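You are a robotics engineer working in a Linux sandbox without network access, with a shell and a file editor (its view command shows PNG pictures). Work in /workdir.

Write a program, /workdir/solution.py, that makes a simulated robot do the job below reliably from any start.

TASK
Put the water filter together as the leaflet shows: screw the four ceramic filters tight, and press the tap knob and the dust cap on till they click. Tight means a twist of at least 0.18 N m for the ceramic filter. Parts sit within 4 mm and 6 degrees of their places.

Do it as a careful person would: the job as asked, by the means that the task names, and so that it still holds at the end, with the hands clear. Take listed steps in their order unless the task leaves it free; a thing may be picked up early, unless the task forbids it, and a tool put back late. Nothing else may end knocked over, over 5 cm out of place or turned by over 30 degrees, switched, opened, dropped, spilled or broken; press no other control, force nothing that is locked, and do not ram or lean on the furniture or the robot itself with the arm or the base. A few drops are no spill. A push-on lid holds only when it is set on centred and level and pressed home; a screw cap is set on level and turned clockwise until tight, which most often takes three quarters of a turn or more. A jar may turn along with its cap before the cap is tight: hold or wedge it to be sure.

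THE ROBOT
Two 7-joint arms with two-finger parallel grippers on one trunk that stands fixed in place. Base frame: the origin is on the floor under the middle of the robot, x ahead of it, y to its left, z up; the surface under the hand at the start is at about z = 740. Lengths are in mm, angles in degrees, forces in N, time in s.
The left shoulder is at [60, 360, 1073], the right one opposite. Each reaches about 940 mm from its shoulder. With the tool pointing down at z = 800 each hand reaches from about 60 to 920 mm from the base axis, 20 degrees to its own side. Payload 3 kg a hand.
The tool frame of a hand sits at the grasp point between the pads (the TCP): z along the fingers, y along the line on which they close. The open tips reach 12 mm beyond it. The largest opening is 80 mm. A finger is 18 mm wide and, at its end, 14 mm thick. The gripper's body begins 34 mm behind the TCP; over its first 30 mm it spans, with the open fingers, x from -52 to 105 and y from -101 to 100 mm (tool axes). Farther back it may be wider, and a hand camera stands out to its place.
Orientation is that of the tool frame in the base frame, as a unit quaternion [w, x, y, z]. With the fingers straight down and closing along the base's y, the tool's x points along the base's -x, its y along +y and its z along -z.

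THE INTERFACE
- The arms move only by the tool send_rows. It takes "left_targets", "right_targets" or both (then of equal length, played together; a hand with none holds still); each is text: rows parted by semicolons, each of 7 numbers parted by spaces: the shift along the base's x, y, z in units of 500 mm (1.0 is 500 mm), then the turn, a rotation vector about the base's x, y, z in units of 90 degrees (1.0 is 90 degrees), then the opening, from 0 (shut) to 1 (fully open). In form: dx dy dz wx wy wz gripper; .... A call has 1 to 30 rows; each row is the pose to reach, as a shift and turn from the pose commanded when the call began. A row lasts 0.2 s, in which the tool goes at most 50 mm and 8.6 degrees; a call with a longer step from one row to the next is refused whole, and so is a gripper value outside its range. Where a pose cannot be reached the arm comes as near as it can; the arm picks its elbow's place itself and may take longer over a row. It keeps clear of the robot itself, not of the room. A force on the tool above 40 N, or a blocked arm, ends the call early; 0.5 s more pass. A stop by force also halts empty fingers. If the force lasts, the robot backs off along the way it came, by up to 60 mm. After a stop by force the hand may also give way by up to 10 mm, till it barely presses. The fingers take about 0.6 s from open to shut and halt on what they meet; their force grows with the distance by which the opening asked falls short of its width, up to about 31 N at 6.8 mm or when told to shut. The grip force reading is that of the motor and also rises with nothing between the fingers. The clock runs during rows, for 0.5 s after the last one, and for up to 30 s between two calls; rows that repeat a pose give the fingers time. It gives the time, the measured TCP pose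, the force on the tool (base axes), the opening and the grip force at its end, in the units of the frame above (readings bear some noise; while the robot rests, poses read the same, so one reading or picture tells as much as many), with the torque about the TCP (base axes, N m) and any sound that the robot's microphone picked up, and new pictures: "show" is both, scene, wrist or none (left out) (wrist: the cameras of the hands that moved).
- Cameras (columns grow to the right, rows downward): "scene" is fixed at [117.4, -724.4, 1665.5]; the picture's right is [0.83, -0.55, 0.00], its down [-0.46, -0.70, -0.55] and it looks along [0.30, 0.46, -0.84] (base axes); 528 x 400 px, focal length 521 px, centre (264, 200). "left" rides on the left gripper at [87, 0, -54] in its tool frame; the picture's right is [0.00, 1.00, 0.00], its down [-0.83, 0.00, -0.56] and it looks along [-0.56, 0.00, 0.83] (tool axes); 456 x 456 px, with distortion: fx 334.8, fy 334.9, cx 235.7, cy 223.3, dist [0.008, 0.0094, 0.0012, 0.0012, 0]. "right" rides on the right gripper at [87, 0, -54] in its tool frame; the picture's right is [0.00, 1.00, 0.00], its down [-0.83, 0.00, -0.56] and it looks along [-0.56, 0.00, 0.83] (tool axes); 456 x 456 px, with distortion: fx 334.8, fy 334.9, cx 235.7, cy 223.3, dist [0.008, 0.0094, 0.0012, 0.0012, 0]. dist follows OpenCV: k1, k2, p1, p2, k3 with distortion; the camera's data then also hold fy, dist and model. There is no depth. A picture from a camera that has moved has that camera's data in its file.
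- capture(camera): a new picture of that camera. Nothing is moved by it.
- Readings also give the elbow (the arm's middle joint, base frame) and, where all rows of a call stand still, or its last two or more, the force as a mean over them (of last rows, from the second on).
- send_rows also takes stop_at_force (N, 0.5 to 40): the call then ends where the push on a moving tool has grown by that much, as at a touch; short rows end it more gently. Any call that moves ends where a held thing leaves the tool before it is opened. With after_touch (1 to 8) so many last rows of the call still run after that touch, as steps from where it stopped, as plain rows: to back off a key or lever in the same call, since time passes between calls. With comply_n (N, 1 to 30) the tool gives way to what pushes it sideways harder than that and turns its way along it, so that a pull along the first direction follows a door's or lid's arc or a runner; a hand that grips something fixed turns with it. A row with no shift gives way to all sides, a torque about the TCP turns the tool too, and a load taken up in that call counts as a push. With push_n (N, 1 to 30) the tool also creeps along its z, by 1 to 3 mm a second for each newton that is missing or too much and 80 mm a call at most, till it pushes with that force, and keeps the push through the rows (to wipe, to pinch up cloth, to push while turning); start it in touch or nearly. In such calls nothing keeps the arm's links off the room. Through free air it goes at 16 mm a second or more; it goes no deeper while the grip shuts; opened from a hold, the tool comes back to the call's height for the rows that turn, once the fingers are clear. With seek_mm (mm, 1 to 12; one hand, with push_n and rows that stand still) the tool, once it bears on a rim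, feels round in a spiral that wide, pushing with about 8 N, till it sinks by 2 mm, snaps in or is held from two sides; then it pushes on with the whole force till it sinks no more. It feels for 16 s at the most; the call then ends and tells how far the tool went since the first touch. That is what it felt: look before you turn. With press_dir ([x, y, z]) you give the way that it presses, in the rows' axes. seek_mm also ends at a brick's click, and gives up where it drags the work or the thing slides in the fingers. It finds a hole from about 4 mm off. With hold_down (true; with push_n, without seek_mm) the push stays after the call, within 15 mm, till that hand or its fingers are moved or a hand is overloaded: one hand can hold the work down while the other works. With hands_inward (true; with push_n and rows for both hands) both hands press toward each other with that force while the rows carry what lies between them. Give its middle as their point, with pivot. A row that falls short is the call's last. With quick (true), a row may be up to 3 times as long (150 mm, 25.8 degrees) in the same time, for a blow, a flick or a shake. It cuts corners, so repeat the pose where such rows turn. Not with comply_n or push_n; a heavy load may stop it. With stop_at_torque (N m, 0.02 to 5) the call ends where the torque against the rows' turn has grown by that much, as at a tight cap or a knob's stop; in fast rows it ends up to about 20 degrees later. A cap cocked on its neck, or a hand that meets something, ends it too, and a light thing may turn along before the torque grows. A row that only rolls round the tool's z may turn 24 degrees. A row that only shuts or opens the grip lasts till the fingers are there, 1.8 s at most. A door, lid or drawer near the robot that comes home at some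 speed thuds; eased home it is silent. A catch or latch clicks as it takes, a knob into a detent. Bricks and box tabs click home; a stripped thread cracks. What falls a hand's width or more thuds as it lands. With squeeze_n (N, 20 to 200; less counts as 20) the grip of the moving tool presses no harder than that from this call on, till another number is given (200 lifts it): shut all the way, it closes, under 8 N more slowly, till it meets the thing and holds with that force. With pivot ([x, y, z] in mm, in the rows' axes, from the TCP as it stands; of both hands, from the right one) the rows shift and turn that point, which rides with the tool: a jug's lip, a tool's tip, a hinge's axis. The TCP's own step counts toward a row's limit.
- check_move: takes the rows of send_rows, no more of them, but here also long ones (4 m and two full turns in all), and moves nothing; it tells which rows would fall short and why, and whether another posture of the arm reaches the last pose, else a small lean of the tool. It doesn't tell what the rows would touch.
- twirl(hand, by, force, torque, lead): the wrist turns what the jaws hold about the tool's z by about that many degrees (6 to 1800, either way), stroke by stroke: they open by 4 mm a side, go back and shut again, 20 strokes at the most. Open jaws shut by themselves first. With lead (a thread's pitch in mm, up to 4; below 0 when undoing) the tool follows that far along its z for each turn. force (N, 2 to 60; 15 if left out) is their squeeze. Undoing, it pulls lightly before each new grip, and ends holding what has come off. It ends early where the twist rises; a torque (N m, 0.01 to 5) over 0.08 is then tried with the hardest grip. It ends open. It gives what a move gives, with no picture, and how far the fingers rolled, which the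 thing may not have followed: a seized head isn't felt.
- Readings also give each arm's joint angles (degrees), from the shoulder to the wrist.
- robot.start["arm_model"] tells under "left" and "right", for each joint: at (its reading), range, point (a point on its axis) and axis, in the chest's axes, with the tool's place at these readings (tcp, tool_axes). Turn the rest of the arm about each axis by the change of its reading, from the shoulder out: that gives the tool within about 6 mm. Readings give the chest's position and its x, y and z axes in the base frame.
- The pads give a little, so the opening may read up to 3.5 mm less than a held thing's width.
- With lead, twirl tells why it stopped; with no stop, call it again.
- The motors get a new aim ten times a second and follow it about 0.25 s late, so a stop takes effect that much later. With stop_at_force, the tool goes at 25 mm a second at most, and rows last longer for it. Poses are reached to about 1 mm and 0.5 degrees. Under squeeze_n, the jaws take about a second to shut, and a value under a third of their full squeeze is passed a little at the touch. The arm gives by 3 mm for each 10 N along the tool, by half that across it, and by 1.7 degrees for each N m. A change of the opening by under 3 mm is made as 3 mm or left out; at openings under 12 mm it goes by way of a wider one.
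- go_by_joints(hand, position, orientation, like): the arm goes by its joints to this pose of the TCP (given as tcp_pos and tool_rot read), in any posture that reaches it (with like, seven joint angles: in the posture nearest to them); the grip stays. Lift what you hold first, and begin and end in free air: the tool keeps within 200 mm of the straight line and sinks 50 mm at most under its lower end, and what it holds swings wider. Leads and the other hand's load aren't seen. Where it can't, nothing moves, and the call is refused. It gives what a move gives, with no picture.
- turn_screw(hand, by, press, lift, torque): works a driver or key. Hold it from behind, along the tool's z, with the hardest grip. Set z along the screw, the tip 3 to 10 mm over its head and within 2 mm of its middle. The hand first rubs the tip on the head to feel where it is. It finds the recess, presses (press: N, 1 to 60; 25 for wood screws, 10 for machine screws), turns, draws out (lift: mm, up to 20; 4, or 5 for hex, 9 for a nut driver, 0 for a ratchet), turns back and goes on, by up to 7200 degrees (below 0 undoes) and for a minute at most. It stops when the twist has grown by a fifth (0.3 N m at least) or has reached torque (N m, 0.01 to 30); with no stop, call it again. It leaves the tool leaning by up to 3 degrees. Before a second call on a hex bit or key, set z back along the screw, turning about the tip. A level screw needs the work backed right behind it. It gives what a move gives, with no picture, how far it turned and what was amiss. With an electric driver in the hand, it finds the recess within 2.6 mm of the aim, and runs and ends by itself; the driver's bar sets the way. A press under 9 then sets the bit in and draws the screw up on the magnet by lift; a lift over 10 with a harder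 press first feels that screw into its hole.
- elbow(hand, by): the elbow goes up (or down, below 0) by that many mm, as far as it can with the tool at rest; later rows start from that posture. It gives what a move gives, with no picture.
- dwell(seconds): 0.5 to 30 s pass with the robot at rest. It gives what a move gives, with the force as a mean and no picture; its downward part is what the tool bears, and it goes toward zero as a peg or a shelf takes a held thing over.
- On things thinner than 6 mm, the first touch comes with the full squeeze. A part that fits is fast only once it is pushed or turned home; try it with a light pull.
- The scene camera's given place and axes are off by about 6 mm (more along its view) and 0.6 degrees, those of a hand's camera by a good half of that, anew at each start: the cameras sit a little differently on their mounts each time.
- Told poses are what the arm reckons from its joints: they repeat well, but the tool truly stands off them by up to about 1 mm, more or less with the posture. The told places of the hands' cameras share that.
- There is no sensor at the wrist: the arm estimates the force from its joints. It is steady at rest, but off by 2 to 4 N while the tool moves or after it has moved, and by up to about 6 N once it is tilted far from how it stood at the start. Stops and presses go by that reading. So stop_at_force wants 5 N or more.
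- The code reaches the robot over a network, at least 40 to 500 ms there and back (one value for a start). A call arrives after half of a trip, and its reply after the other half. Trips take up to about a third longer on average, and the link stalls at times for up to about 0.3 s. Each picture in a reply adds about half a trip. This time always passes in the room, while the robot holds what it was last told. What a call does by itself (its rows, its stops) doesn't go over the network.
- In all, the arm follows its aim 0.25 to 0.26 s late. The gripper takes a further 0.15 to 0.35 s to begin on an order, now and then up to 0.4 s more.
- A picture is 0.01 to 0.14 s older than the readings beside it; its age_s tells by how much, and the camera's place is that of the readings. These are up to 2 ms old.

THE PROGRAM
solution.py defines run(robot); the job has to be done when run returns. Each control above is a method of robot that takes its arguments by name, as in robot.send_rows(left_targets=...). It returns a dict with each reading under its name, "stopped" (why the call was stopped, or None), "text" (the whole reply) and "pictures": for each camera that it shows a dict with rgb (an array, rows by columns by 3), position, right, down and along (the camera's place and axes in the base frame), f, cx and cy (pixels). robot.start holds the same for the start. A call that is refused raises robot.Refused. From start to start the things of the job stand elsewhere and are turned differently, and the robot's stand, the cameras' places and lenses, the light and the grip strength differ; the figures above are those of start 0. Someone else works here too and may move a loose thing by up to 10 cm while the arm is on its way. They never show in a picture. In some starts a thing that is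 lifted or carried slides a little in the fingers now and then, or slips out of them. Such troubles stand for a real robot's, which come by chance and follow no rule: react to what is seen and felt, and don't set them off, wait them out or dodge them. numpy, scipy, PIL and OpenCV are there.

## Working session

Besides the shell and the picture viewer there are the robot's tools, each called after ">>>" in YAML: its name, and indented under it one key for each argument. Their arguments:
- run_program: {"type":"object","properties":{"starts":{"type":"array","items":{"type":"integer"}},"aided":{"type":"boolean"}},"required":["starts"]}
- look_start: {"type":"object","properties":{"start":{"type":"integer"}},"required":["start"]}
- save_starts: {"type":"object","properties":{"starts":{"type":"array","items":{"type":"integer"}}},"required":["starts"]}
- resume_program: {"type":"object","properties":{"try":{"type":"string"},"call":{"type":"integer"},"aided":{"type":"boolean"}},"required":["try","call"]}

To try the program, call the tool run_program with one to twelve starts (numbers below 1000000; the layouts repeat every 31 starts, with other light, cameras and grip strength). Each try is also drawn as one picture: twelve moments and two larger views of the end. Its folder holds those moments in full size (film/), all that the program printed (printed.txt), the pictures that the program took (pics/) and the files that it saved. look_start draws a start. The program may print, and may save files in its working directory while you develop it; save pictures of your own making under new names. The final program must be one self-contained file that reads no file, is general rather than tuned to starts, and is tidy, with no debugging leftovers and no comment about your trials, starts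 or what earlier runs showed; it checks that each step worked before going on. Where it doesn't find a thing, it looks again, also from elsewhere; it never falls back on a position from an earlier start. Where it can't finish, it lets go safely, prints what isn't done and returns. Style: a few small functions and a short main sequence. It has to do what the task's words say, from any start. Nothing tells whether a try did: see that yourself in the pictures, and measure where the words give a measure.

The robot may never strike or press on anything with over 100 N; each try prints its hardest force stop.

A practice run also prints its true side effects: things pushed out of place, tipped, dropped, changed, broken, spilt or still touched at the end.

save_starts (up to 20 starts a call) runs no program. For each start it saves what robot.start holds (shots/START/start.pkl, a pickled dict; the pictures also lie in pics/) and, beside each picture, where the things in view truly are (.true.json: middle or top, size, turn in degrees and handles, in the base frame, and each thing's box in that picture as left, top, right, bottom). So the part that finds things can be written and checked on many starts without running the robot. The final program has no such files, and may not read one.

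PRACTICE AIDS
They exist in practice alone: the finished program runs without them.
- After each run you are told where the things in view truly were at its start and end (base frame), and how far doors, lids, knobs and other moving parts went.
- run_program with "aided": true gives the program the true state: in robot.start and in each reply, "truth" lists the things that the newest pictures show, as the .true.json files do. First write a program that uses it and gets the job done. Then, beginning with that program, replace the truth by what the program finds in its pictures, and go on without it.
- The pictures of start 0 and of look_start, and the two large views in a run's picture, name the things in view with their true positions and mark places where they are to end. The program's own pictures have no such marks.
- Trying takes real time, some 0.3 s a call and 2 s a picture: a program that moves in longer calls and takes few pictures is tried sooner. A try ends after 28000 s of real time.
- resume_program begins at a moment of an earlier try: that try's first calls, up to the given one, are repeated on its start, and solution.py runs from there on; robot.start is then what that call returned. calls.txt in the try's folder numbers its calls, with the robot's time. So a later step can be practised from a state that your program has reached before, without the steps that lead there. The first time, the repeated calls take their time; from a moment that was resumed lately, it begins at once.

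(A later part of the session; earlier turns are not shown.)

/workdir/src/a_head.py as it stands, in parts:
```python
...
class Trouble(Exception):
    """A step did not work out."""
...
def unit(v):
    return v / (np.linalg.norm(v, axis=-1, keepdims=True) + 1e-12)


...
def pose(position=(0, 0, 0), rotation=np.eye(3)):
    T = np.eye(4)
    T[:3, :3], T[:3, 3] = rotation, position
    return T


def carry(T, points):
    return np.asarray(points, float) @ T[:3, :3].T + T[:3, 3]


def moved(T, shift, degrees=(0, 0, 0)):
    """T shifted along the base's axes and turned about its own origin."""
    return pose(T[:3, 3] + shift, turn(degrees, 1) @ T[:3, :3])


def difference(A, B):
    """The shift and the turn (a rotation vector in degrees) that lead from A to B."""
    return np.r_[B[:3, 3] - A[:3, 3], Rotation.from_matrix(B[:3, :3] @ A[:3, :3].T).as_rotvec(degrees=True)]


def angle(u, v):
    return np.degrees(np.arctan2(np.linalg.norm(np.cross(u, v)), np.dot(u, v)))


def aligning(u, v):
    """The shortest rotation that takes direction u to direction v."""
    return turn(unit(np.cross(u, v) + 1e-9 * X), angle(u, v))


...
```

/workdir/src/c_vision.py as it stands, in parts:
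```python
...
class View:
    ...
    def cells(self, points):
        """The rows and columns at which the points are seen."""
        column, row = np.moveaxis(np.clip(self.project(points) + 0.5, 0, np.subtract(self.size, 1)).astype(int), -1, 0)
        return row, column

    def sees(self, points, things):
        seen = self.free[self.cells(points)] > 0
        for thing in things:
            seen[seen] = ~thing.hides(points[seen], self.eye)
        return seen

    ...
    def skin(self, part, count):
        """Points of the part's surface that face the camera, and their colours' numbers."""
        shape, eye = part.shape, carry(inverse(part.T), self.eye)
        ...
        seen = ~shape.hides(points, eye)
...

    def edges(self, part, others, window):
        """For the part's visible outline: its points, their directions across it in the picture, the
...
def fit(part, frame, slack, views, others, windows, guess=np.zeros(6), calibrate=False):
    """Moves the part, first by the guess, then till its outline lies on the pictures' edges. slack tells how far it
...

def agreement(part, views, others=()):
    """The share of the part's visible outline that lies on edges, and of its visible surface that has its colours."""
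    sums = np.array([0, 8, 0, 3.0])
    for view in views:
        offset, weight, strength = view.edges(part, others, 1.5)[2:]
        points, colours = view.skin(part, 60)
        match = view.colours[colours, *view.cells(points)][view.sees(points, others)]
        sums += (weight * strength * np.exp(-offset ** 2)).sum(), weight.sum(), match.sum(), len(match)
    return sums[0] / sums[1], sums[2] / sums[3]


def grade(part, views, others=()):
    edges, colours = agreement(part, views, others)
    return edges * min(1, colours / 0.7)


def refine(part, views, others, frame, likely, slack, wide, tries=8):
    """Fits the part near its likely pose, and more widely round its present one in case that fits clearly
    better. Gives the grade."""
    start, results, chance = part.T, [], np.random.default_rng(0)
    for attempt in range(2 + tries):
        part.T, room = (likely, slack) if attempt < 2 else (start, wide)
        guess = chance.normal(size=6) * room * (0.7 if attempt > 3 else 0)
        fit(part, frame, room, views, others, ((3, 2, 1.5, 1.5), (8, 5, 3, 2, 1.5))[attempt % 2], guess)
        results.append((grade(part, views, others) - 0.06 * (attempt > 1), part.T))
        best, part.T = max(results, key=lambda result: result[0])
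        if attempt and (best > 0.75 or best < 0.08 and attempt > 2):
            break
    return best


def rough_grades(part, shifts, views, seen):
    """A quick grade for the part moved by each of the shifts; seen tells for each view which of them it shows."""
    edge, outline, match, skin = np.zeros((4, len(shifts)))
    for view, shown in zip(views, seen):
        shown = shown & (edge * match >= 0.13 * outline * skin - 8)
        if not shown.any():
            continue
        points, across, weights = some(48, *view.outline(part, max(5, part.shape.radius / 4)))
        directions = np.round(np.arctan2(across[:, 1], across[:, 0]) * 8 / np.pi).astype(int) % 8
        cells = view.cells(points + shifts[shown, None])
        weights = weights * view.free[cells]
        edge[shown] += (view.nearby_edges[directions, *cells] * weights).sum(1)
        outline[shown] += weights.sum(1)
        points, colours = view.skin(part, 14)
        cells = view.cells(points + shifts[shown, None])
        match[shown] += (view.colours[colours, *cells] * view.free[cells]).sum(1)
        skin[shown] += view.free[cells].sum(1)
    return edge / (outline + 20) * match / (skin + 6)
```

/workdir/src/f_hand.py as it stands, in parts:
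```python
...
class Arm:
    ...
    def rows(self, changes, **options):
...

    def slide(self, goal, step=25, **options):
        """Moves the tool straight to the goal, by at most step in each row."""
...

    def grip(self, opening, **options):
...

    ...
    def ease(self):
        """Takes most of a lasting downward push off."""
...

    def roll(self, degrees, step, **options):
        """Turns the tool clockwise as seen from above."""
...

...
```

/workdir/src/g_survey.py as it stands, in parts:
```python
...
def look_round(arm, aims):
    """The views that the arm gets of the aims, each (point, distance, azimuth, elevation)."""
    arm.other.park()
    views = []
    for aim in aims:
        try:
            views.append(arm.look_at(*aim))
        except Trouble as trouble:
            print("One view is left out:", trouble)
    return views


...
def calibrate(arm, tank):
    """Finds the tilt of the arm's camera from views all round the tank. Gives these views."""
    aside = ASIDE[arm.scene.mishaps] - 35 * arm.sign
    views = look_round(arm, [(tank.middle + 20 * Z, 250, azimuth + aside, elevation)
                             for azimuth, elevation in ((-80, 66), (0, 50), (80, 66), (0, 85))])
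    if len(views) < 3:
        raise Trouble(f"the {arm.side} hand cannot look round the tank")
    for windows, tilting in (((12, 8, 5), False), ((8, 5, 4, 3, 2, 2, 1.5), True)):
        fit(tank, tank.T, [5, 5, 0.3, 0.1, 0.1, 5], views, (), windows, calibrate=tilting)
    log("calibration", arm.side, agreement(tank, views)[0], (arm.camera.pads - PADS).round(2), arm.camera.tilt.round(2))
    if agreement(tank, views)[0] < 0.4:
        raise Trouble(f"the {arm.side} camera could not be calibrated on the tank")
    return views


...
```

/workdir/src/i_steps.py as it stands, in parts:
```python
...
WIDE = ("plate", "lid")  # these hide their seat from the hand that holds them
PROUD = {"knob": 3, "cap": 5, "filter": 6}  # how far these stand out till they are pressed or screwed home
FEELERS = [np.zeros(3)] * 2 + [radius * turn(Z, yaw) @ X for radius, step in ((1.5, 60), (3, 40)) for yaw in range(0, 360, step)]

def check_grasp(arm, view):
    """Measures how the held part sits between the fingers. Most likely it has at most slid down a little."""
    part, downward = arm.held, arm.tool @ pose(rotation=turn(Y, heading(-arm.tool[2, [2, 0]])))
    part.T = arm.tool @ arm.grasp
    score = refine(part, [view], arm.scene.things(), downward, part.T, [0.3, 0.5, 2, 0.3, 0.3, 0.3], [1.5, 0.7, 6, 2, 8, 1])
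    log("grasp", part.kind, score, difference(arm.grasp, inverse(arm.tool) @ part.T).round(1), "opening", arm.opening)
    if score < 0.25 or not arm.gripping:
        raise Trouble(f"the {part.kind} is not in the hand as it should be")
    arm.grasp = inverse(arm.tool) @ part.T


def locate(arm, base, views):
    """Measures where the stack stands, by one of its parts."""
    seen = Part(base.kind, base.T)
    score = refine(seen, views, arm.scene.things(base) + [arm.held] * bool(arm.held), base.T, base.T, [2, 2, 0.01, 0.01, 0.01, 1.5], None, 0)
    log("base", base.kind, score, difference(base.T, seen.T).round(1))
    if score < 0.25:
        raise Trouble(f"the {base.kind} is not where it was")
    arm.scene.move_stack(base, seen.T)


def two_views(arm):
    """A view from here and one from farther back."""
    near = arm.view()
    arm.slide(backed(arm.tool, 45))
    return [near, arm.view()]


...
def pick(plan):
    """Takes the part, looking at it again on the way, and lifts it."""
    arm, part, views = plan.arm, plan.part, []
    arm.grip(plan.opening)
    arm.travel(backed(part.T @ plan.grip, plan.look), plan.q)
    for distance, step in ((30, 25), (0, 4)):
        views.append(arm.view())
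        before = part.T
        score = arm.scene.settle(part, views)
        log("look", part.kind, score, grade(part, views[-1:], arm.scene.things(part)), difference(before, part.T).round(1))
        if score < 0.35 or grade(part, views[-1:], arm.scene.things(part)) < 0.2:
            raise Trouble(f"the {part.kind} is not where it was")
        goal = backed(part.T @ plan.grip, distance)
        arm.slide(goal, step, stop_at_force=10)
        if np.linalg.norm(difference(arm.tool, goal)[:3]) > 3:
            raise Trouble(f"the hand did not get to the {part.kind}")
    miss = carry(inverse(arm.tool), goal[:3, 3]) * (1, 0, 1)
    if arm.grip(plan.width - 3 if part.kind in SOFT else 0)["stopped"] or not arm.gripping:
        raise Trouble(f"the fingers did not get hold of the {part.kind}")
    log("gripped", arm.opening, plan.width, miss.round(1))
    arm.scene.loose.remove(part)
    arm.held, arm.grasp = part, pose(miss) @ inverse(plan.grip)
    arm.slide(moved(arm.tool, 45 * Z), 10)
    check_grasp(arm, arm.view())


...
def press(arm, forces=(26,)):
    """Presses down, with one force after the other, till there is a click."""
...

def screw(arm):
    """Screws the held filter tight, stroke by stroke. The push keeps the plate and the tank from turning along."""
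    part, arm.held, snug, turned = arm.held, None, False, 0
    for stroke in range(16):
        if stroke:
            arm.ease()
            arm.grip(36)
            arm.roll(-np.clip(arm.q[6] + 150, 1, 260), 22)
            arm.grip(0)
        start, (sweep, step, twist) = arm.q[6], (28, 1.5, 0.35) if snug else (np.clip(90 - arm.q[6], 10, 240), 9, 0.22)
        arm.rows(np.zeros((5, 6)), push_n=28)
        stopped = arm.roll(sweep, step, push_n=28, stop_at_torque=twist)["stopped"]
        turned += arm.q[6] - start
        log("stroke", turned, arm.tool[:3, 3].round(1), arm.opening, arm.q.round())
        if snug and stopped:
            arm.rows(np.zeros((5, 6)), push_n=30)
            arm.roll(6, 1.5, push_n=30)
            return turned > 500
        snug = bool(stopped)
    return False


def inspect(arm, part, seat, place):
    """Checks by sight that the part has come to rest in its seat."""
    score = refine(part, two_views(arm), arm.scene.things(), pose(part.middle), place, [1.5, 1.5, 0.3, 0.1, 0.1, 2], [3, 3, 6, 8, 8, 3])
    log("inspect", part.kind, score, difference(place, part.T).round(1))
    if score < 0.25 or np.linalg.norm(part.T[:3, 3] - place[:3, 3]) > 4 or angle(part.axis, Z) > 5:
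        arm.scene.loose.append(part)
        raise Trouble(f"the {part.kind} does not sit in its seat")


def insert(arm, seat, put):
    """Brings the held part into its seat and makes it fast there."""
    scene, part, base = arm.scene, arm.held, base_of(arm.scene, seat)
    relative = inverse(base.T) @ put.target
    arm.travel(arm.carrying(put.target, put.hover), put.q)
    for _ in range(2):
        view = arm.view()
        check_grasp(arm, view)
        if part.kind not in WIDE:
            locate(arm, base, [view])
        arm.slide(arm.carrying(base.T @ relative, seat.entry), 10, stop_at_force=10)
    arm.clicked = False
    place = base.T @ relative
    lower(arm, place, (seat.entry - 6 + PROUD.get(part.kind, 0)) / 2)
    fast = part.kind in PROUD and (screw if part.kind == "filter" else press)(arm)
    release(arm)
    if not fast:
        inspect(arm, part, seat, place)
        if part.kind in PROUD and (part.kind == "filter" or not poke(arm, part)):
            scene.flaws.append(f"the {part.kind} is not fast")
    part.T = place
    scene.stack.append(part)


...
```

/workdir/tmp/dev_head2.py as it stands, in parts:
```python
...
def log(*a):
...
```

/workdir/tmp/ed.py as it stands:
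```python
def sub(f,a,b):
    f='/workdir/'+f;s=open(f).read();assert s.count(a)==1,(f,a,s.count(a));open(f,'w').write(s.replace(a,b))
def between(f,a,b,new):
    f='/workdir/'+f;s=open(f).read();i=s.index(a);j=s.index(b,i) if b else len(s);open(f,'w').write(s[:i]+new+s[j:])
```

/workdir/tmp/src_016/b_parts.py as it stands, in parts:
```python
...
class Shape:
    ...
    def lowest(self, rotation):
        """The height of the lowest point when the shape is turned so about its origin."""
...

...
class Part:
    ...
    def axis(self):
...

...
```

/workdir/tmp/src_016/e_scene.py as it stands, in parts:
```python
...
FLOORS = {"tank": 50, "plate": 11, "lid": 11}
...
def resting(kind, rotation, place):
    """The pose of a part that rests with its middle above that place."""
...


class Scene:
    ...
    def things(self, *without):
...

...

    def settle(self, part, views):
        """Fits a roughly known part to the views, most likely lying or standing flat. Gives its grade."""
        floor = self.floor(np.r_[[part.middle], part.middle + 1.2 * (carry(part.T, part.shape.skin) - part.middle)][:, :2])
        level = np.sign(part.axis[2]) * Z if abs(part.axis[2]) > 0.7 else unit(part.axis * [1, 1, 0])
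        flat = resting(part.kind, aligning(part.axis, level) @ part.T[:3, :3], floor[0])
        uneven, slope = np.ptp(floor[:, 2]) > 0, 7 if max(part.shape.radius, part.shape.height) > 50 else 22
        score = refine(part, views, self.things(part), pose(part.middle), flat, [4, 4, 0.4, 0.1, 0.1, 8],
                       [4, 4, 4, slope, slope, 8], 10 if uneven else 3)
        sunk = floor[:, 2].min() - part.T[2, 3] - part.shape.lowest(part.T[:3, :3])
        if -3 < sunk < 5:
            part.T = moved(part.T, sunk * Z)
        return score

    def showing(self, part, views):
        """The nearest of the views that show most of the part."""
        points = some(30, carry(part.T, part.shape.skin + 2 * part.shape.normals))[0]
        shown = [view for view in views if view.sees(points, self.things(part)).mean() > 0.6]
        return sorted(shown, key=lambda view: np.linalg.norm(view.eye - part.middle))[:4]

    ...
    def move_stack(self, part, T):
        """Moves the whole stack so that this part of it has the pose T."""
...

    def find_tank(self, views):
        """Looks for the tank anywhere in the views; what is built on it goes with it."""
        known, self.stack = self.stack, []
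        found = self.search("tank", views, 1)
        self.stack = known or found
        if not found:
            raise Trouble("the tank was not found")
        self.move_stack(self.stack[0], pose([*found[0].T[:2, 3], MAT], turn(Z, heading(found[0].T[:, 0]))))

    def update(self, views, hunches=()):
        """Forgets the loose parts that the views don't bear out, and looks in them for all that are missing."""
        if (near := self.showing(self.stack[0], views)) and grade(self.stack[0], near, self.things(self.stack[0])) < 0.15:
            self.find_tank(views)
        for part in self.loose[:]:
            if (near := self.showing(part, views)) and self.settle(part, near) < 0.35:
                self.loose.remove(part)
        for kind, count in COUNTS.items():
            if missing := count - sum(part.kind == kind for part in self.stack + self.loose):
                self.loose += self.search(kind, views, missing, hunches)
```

```bash
cd /workdir; python3 - <<'E'
import sys;sys.path.insert(0,'tmp')
from ed import *
f='src/c_vision.py'
between(f,'def agreement(','def rough_grades','''def agreement(part, views, others=()):
    """The share of the part's visible outline that lies on edges."""
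    offset, weight, strength = np.concatenate([view.edges(part, others, 1.5)[2:] for view in views], axis=1)
    return (weight * strength * np.exp(-offset ** 2)).sum() / (weight.sum() + 8)


def grade(part, views, others=()):
    """The agreement, less if the part lacks its colours. Close views don't count for these, as the hand shades them."""
    matches = []
    for view in views:
        if np.linalg.norm(view.eye - part.middle) > 230:
            points, colours = view.skin(part, 60)
            matches.append(view.colours[colours, *view.cells(points)][view.sees(points, others)])
    colour = np.concatenate([*matches, np.zeros(3)]).mean() if matches else 1
    return agreement(part, views, others) * min(1, colour / 0.7)


def refine(part, views, others, frame, likely, slack, wide, tries=8, margin=0.06):
    """Fits the part near its likely pose, and more widely round its present one in case that fits better by
    the margin. Gives the grade."""
    start, results, chance = part.T, [], np.random.default_rng(0)
    for attempt in range(2 + tries):
        part.T, room = (likely, slack) if attempt < 2 else (start, wide)
        guess = chance.normal(size=6) * room * (0.7 if attempt > 3 else 0)
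        fit(part, frame, room, views, others, ((3, 2, 1.5, 1.5), (8, 5, 3, 2, 1.5))[attempt % 2], guess)
        results.append((grade(part, views, others) - margin * (attempt > 1), part.T))
        best, part.T = max(results, key=lambda result: result[0])
        if attempt and (best > 0.8 - margin or best < 0.08 and attempt > 2):
            break
    return best


''')
f='src/g_survey.py'
sub(f,'agreement(tank, views)[0], (','agreement(tank, views), (')
sub(f,'agreement(tank, views)[0] < 0.4','agreement(tank, views) < 0.4')
f='src/e_scene.py'
between(f,'    def settle(','    def showing','''    def settle(self, part, views, snap=True):
        """Fits a roughly known part to the views, most likely lying or standing flat. Gives its grade.
        With snap, it is then set right down on the floor."""
        floor = self.floor(np.r_[[part.middle], part.middle + 1.2 * (carry(part.T, part.shape.skin) - part.middle)][:, :2])
        level = np.sign(part.axis[2]) * Z if abs(part.axis[2]) > 0.7 else unit(part.axis * [1, 1, 0])
        flat = resting(part.kind, aligning(part.axis, level) @ part.T[:3, :3], floor[0])
        uneven, slope = np.ptp(floor[:, 2]) > 0, 7 if max(part.shape.radius, part.shape.height) > 50 else 22
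        score = refine(part, views, self.things(part), pose(part.middle), flat, [4, 4, 0.4 if snap else 1, 0.1, 0.1, 8],
                       [4, 4, 4, slope, slope, 8], 10 if uneven else 3)
        sunk = floor[:, 2].min() - part.T[2, 3] - part.shape.lowest(part.T[:3, :3])
        if snap and -3 < sunk < 5:
            part.T = moved(part.T, sunk * Z)
        return score

''')
sub(f,'''    def find_tank(''','''    def locate(self, base, views, *held):
        """Measures where the stack stands, by one of its parts. Tells whether that part was seen."""
        seen = Part(base.kind, base.T)
        score = refine(seen, views, self.things(base) + list(held), base.T, base.T, [2, 2, 1.5, 0.01, 0.01, 1.5], [8, 8, 1.5, 0.01, 0.01, 6], 6, 0.25)
        log("base", base.kind, score, difference(base.T, seen.T).round(1))
        if score > 0.22:
            self.move_stack(base, seen.T)
        return score > 0.22

    def find_tank(''')
sub(f,'''        if (near := self.showing(self.stack[0], views)) and grade(self.stack[0], near, self.things(self.stack[0])) < 0.15:
            self.find_tank(views)
''','''        base = [part for part in self.stack if part.kind in FLOORS][-1]
        if (near := self.showing(base, views)) and not self.locate(base, near):
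            self.find_tank(views)
''')
f='src/i_steps.py'
sub(f,'[1.5, 0.7, 6, 2, 8, 1])','[2, 0.7, 6, 2, 10, 1], 8, 0.2)')
between(f,'def locate(','def two_views','''def locate(arm, base, views):
    if not arm.scene.locate(base, views, *[arm.held] * bool(arm.held)):
        raise Trouble(f"the {base.kind} is not where it was")


''')
sub(f,'score = arm.scene.settle(part, views)','score = arm.scene.settle(part, views, snap=False)')
between(f,'def screw(','def inspect','''def regrip(arm, position):
    """Opens the fingers, turns them back as far as the wrist allows and shuts them at that position."""
    arm.ease()
    arm.grip(38)
    arm.slide(pose(position, arm.tool[:3, :3]))
    arm.roll(-np.clip(arm.q[6] + 150, 1, 260), 22)
    arm.grip(0)


def screw(arm, place):
    """Screws the held filter tight, stroke by stroke. The push keeps the plate and the tank from turning along."""
    arm.held, middle, snug, turned = None, arm.tool[:2, 3], False, 0
    for stroke in range(24):
        if not stroke or arm.q[6] > 50:
            regrip(arm, [*middle, place[2, 3] + 77 + max(PROUD["filter"] - turned * PITCH / 360, 0)])
        start, (sweep, step, twist) = arm.q[6], (28, 1.5, 0.35) if snug else (np.clip(90 - arm.q[6], 10, 240), 9, 0.26)
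        arm.rows(np.zeros((5, 6)), push_n=28)
        stopped = arm.roll(sweep, step, push_n=28, stop_at_torque=twist)["stopped"]
        turned += arm.q[6] - start
        log("stroke", turned, arm.tool[:3, 3].round(1), arm.opening, arm.q.round())
        if snug and stopped and turned > 600:
            arm.rows(np.zeros((5, 6)), push_n=30)
            arm.roll(6, 1.5, push_n=30)
            return True
        snug = bool(stopped)
    return False


''')
sub(f,'''FEELERS =''','''PITCH = 2
FEELERS =''')
sub(f,'''    if score < 0.25 or np.linalg.norm(part.T[:3, 3] - place[:3, 3]) > 4 or angle(part.axis, Z) > 5:
''','''    off = part.T[:3, 3] - place[:3, 3]
    if score < 0.25 or np.hypot(*off[:2]) > 3.5 or off[2] > 3 + PROUD.get(part.kind, 0) or angle(part.axis, Z) > 5:
''')
sub(f,'''    for _ in range(2):
        view = arm.view()
        check_grasp(arm, view)
        if part.kind not in WIDE:
            locate(arm, base, [view])
''','''    views = []
    for _ in range(2):
        views.append(arm.view())
        check_grasp(arm, views[-1])
        if part.kind not in WIDE:
            locate(arm, base, views)
''')
sub(f,'''part.kind in PROUD and (screw if part.kind == "filter" else press)(arm)''','''part.kind in PROUD and (screw(arm, place) if part.kind == "filter" else press(arm))''')
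E
./mk.sh; grep -n "agreement" src/*.py | cut -c1-150; sed -n '/== (.knob/,/== (.beige/p' runs/017_start32/log.txt | tail -12 | cut -c1-220; sed -n '/== (.knob/,/== (.beige/p' runs/017_start34/log.txt | grep call | cut -c1-220; grep -n "== ('filter" runs/017_start3[24]/log.txt | head -3
```

```text
src/c_vision.py:184:def agreement(part, views, others=()):
src/c_vision.py:191:    """The agreement, less if the part lacks its colours. Close views don't count for these, as the hand shades them."""
src/c_vision.py:198:    return agreement(part, views, others) * min(1, colour / 0.7)
src/g_survey.py:37:    log("calibration", arm.side, agreement(tank, views), (arm.camera.pads - PADS).round(2), arm.camera.tilt.round(2))
src/g_survey.py:38:    if agreement(tank, views) < 0.4:
 107      truth-est [-1.4 -0.5  1.9] tilt 4 0
 107 base tank 0.26 [-0.   0.3 -0.  -0.  -0.  -0.9]
v37 108 grasp knob 0.58 [-0. -0.  0.  0. -0.  0.] opening 24.5
 108      truth-est [-1.6 -0.3  1.1] tilt 4 0
 108 base tank 0.36 [ 2.1  2.9 -0.  -0.  -0.  -1.2]
 108   call 183 send_rows {'stop_at_force': 10} | stopped in row 14 (left hand): the force on the tool changed by as much as was asked; the comma [] [1.0, 3.4, 3.3] [439.1  73.4 848.3]
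 108 down [-0.4 -0.1  2.3  0.2 -0.4  0.2] 3.3
 108   call 184 send_rows {'stop_at_force': 26} | stopped in row 11 (left hand): the force on the tool changed by as much as was asked; the comma [] [1.7, 2.8, 3.5] [439.   73.3 848.2]
v38v39 108 inspect knob 0.6 [-1.  -0.9  0.   0.  -0.  -0. ]
 108   call 192 send_rows {'stop_at_force': 10} | stopped in row 2 (left hand): the force on the tool changed by as much as was asked; the comman [] [2.3, 3.7, 2.9] [442.2  74.3 864.3]
 108   call 193 send_rows {'stop_at_force': 26} | stopped in row 14 (left hand): the force on the tool changed by as much as was asked; the comma ['heard: snap'] [1.9, 3.1, 3.7] [443.4  72.1 863.1]
 108 == ('beige', 'tank', (0, 32, 50)) call 194
  86 == ('knob', 'tank', (98, 0, 64)) call 52
  95   call 73 send_rows {'stop_at_force': 10} | stopped in row 14 (left hand): the force on the tool changed by as much as was asked; the comma [] [-1.2, 0.9, 2.3] [486.5  18.8 845.9]
  95   call 74 send_rows {'stop_at_force': 26} | stopped in row 12 (left hand): the force on the tool changed by as much as was asked; the comma [] [-4.1, 0.8, 5.8] [486.8  18.6 845.5]
  95   call 83 send_rows {'stop_at_force': 26} | stopped in row 16 (left hand): the force on the tool changed by as much as was asked; the comma ['heard: snap'] [-0.3, -0.2, 1.7] [486.1  16.5 860.2]
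  95 == ('beige', 'tank', (0, 32, 50)) call 84
runs/017_start32/log.txt:199: 155 == ('filter', 'plate', (30, 30, 19)) call 372
runs/017_start32/log.txt:242:v102v103v104 173 == ('filter', 'plate', (30, 30, 19)) call 516
runs/017_start32/log.txt:255:v110v111v112 192 == ('filter', 'plate', (30, 30, 19)) call 543
```

```bash
cd /workdir && ls src tmp runs && wc -l src/*.py && cat src/a_head.py src/b_parts.py
```

```text
runs:
003_start6
004_start0
005_start13
005_start17
006_start30
007_start33
007_start35
007_start37
007_start40
007_start46
007_start54
008_start61
009_start31
009_start33
009_start34
009_start35
009_start37
009_start39
009_start40
009_start61
010_start34
011_start34
012_start34
013_start34
014_start34
015_start34
016_start34
017_start32
017_start34

src:
a_head.py
b_parts.py
c_vision.py
d_arm.py
e_scene.py
f_hand.py
g_survey.py
h_moves.py
i_steps.py

tmp:
a.png
b.png
ba.py
base0.py
cache2_67ec44d3.pkl
cache3_67ec44d3.pkl
cache3_92da93e2.pkl
cache_67ec44d3.pkl
dev_head.py
dev_head2.py
dev_main.py
dev_survey.py
devlib.py
ed.py
exp1.py
exp2.py
geo.py
h.py
kin0.py
mkstate.py
mock.py
mocktest.py
mont.py
o1.txt
o2.txt
pads.pkl
prof
rect.py
resume.txt
scenes0.png
scenes12.png
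scenes24.png
shape0.py
show.py
src_016
survey.pkl
survey.py
sv.py
t1.py
t2.py
t3.py
t4.py
t5.py
t6.py
t7.py
tr.py
u1.py
u10.py
u2.py
u3.py
u4.py
u5.py
u6.py
u7.py
u8.py
u9.py
vlib.py
   67 src/a_head.py
  185 src/b_parts.py
  233 src/c_vision.py
   79 src/d_arm.py
  203 src/e_scene.py
  178 src/f_hand.py
   56 src/g_survey.py
  135 src/h_moves.py
  269 src/i_steps.py
 1405 total
"""Assembles the water filter in the order of its leaflet. Lengths are in mm, poses are 4x4 matrices."""
import collections
import contextlib
import itertools
import re
from functools import cached_property

import cv2
import numpy as np
from numpy.linalg import inv as inverse
from scipy import ndimage
from scipy.spatial.transform import Rotation

TABLE, MAT = 740.0, 749.0
X, Y, Z = np.eye(3)


class Trouble(Exception):
    """A step did not work out."""


class Refusal(Trouble):
    """The robot would not make a move."""


# ---------------------------------------------------------------- poses

def unit(v):
    return v / (np.linalg.norm(v, axis=-1, keepdims=True) + 1e-12)


def turn(axis, degrees):
    return Rotation.from_rotvec(np.multiply(axis, degrees), degrees=True).as_matrix()


def pose(position=(0, 0, 0), rotation=np.eye(3)):
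    T = np.eye(4)
    T[:3, :3], T[:3, 3] = rotation, position
    return T


def carry(T, points):
    return np.asarray(points, float) @ T[:3, :3].T + T[:3, 3]


def moved(T, shift, degrees=(0, 0, 0)):
    """T shifted along the base's axes and turned about its own origin."""
    return pose(T[:3, 3] + shift, turn(degrees, 1) @ T[:3, :3])


def difference(A, B):
    """The shift and the turn (a rotation vector in degrees) that lead from A to B."""
    return np.r_[B[:3, 3] - A[:3, 3], Rotation.from_matrix(B[:3, :3] @ A[:3, :3].T).as_rotvec(degrees=True)]


def angle(u, v):
    return np.degrees(np.arctan2(np.linalg.norm(np.cross(u, v)), np.dot(u, v)))


def aligning(u, v):
    """The shortest rotation that takes direction u to direction v."""
    return turn(unit(np.cross(u, v) + 1e-9 * X), angle(u, v))


def heading(v):
    return np.degrees(np.arctan2(v[1], v[0]))


# ---------------------------------------------------------------- the parts

# Middle and reach of each colour in log(red / green), log(blue / green) and brightness.
COLOURS = {"pale": (0.01, -0.07, 200, 0.13, 0.16, 155), "black": (-0.02, -0.03, 20, 0.17, 0.17, 50),
           "red": (0.9, -0.2, 80, 0.55, 0.4, 200), "blue": (-0.5, 0.35, 80, 0.42, 0.23, 200),
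           "yellow": (0.12, -0.95, 80, 0.25, 0.5, 200), "brown": (0.15, -0.28, 70, 0.13, 0.17, 100),
           "tint": (-0.26, 0.05, 110, 0.19, 0.12, 200), "green": (-0.25, -0.18, 80, 0.16, 0.13, 200)}


class Shape:
    """Solids of revolution with parallel axes. A solid is (x, y, profile); a profile runs
    anticlockwise through corners (radius, height, colour of the face that follows)."""

    def __init__(self, *solids, clear=False):
        self.clear, self.fields, self.colours = clear, [], []
        faces, rings = [], []
        for x, y, profile in solids:
            corners = np.array([corner[:2] for corner in profile], float)
            normals = unit(np.roll(corners, -1, 0) - corners)[:, ::-1] * [1, -1]
            for i, (r, h, colour) in enumerate(profile):
                r1, h1 = corners[(i + 1) % len(corners)]
                if r or r1:
                    faces.append([x, y, r, h, r1, h1, *normals[i]])
                    self.colours.append(list(COLOURS).index(colour) if colour else -1)
                if r:
                    rings.append([x, y, r, h, *normals[i], *normals[i - 1]])
            inside = np.zeros((400, 220), np.uint8)
            cv2.fillPoly(inside, [np.round(corners + [0, 120]).astype(np.int32)], 1)
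            field = ndimage.distance_transform_edt(1 - inside) - ndimage.distance_transform_edt(inside) + inside
            self.fields.append((x, y, field))
        self.faces, self.rings = np.array(faces), np.array(rings)
        self.radius, self.height = self.rings[:, 2].max(), self.rings[:, 3].max()
        self.skin, self.normals, face = self.on_faces(max(4, self.radius / 8))
        self.telling = list(set(self.colours) - {-1, 0}) or [0]
        self.colours = np.array(self.colours)[face]

    @staticmethod
    def around(rows, angles):
        """Points and normals for rows of (x, y, radius, height, normal's radial and axial part)."""
        x, y, r, h, radial, axial = rows.T
        c, s = np.cos(angles), np.sin(angles)
        return np.c_[x + r * c, y + r * s, h], np.c_[radial * c, radial * s, axial]

    @staticmethod
    def spread(counts):
        """For so many samples on each item: the item's index and the sample's place in 0..1."""
        index = np.repeat(np.arange(len(counts)), counts)
        return index, (np.arange(len(index)) - (np.cumsum(counts) - counts)[index] + 0.5) / counts[index]

    def along_faces(self, step):
        f = self.faces
        index, part = self.spread(np.maximum(np.linalg.norm(f[:, 4:6] - f[:, 2:4], axis=1) // step, 1).astype(int))
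        f = f[index]
        return np.c_[f[:, :2], f[:, 2:4] + part[:, None] * (f[:, 4:6] - f[:, 2:4]), f[:, 6:]], index

    def on_faces(self, step):
        """Points all over the surface, with their normals and the faces that they lie on."""
        rows, face = self.along_faces(step)
        index, part = self.spread(np.maximum(6.3 * rows[:, 2] // step, 3).astype(int))
        return *self.around(rows[index], 2 * np.pi * part), face[index]

    def outline(self, eye, step):
        """Points, tangents, normals and weights of the rims and of the silhouette as seen from eye."""
        index, part = self.spread(np.maximum(6.3 * self.rings[:, 2] // step, 8).astype(int))
        rims, after = self.around(self.rings[index, :6], 2 * np.pi * part)
        before = self.around(self.rings[index][:, [0, 1, 2, 3, 6, 7]], 2 * np.pi * part)[1]
        crease = (before * (eye - rims)).sum(1) * (after * (eye - rims)).sum(1) > 0
        rim_tangents = np.c_[-np.sin(2 * np.pi * part), np.cos(2 * np.pi * part), 0 * part]
        rows = self.along_faces(step)[0]
        rows = rows[rows[:, 4] > 0.05]
        away = eye[:2] - rows[:, :2]
        cosine = (rows[:, 2] - rows[:, 5] * (eye[2] - rows[:, 3]) / rows[:, 4]) / (np.linalg.norm(away, axis=1) + 1e-6)
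        rows, away, cosine = (a[np.abs(cosine) < 1] for a in (rows, away, cosine))
        angles = (np.arctan2(away[:, 1], away[:, 0]) + np.outer([-1, 1], np.arccos(cosine))).ravel()
        sides, side_normals = self.around(np.tile(rows, (2, 1)), angles)
        side_tangents = np.cross(side_normals, np.c_[-np.sin(angles), np.cos(angles), 0 * angles])
        return (np.r_[rims, sides], np.r_[rim_tangents, side_tangents], np.r_[unit(before + after), side_normals],
                np.r_[np.where(crease, 0.4 - 0.4 * (before * after).sum(1), 1), np.ones(len(sides))])

    def hides(self, points, eye):
        """Whether the shape lies between each point and the eye."""
        hidden = np.zeros(len(points), bool)
        rays = eye - points
        middle = [0, 0, self.height / 2] - points
        near = np.linalg.norm(np.cross(unit(rays), middle), axis=1) < 1.2 * np.hypot(self.radius, self.height / 2)
        if self.clear or not near.any():
            return hidden
        x, y, r0, h0, r1, h1 = self.faces[:, :6].T
        ox, oy, oh = points[near, :1] - x, points[near, 1:2] - y, points[near, 2:] - h0
        dx, dy, dh = rays[near, :1], rays[near, 1:2], rays[near, 2:] + 1e-9
        flat = h0 == h1
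        rise, spread = np.where(flat, 1, h1 - h0), np.where(flat, r1 - r0, 1)
        r, dr = r0 + oh * (r1 - r0) / rise, dh * (r1 - r0) / rise
        a, b, c = dx * dx + dy * dy - dr * dr + 1e-9, ox * dx + oy * dy - r * dr, ox * ox + oy * oy - r * r
        root = b * b - a * c
        t = np.where(flat, -oh / dh, (np.array([-1, 1])[:, None, None] * np.sqrt(np.abs(root)) - b) / a)
        part = np.where(flat, (np.hypot(ox + t * dx, oy + t * dy) - r0) / spread, (oh + t * dh) / rise)
        hidden[near] = ((flat | (root > 0)) & (part >= 0) & (part <= 1) & (t > 0) & (t < 1)).any((0, 2))
        return hidden

    def lowest(self, rotation):
        """The height of the lowest point when the shape is turned so about its origin."""
        return (self.rings[:, [0, 1, 3]] @ rotation[2] - self.rings[:, 2] * np.hypot(*rotation[2, :2])).min()

    def distance(self, points):
        found = np.inf
        for x, y, field in self.fields:
            row = np.clip(points[..., 2] + 120.5, 0, 399).astype(int)
            column = np.minimum(np.hypot(points[..., 0] - x, points[..., 1] - y) + 0.5, 219).astype(int)
            found = np.minimum(found, field[row, column])
        return found


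def solid(colour, *corners, at=(0, 0)):
    """A solid of one colour; a corner that names a colour changes it from there on."""
    profile = []
    for r, h, *name in corners:
        colour = name[0] if name else colour
        profile.append((r, h, colour))
    return *at, profile


def cartridge(colour, nub):
    return Shape(solid(colour, (0, 0), (19.9, 0), (19.9, 55), (15, 59), (9, 59, nub), (9, 79), (8, 80), (0, 80)))


STUDS = [(30, 30), (-30, 30), (-30, -30), (30, -30)]
TAP, SOCKETS = (98, 0), {"black": (0, -32), "beige": (0, 32)}
SOCKET = (21.3, 50), (26.3, 50), (26.3, 70), (22.3, 70)
SHAPES = {
    "tank": Shape(solid("blue", (0, 0), (75, 0), (75, 44, None), (75, 140), (71.7, 140), (71.7, 50, "pale"), (0, 50)),
                  solid("pale", (0, 56), (13, 56), (13, 84), (9.5, 84), (8, 60), (0, 60), at=TAP),
                  solid("black", *SOCKET, at=SOCKETS["black"]), solid("brown", *SOCKET, at=SOCKETS["beige"])),
    "knob": Shape(solid("pale", (0, 0), (6.3, 0), (7.2, 3), (7.2, 20, "red"), (12.8, 20), (12.8, 32), (11, 34), (0, 34))),
    "black": cartridge("black", "black"),
    "beige": cartridge("brown", "brown"),
    "plate": Shape(solid("blue", (0, 0), (71, 0), (71, 7), (79.2, 7), (79.2, 22.6), (76, 22.6), (76, 11), (6.9, 11),
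                         (6.9, 41), (0, 41)),
                   *[solid("pale", (0, 11), (5, 11), (5, 31), (4, 32), (0, 32), at=stud) for stud in STUDS]),
    "washer": Shape(solid("red", (6.7, 0), (14.9, 0), (14.9, 8), (6.7, 8))),
    "filter": Shape(solid("pale", (0, 16), (5.5, 16), (7.3, 0), (18.9, 0), (18.9, 11.5), (18.4, 56.5), (14, 62.5),
                          (12.8, 62.5), (12.8, 78.3), (11.1, 80), (0, 80))),
    "clear": Shape(solid("tint", (71.8, 0), (74.9, 0), (74.9, 98), (71.8, 98)), clear=True),
    "lid": Shape(solid("blue", (23.2, 0), (71, 0), (71, 7), (78, 7), (78, 11), (27, 11), (27, 27), (23.2, 27))),
    "cup": Shape(solid("pale", (0, 0), (20.3, 0), (21, 14), (27, 14), (27, 27), (19.3, 27), (17.4, 4), (0, 4))),
    "plug": Shape(solid("yellow", (0, 0), (16.5, 0), (16.5, 33), (14.5, 35), (0, 35))),
    "cap": Shape(solid("black", (0, 14), (18, 14), (18, 0), (27, 0), (27, 17), (24, 20), (0, 20))),
}


class Part:
    def __init__(self, kind, T):
        self.kind, self.shape, self.T = kind, SHAPES[kind], T

    @property
    def axis(self):
        return self.T[:3, 2]

    @property
    def middle(self):
        return carry(self.T, [0, 0, self.shape.height / 2])

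    def hides(self, points, eye):
        back = inverse(self.T)
        return self.shape.hides(carry(back, points), carry(back, eye))

    def distance(self, points):
        return self.shape.distance(carry(inverse(self.T), points))


class Block:
    """A box with the given half sizes about the origin of T."""

    def __init__(self, T, half):
        self.T, self.half = T, np.array(half)

    def hides(self, points, eye):
        points, eye = carry(inverse(self.T), points), carry(inverse(self.T), eye)
        crossings = (np.array([-self.half, self.half])[:, None] - points) / (eye - points + 1e-9)
        return np.maximum(crossings.min(0).max(1), 0) < np.minimum(crossings.max(0).min(1), 1)

    def distance(self, points):
        beyond = np.abs(carry(inverse(self.T), points)) - self.half
        return np.linalg.norm(np.maximum(beyond, 0), axis=-1) + np.minimum(beyond.max(-1), 0)
```

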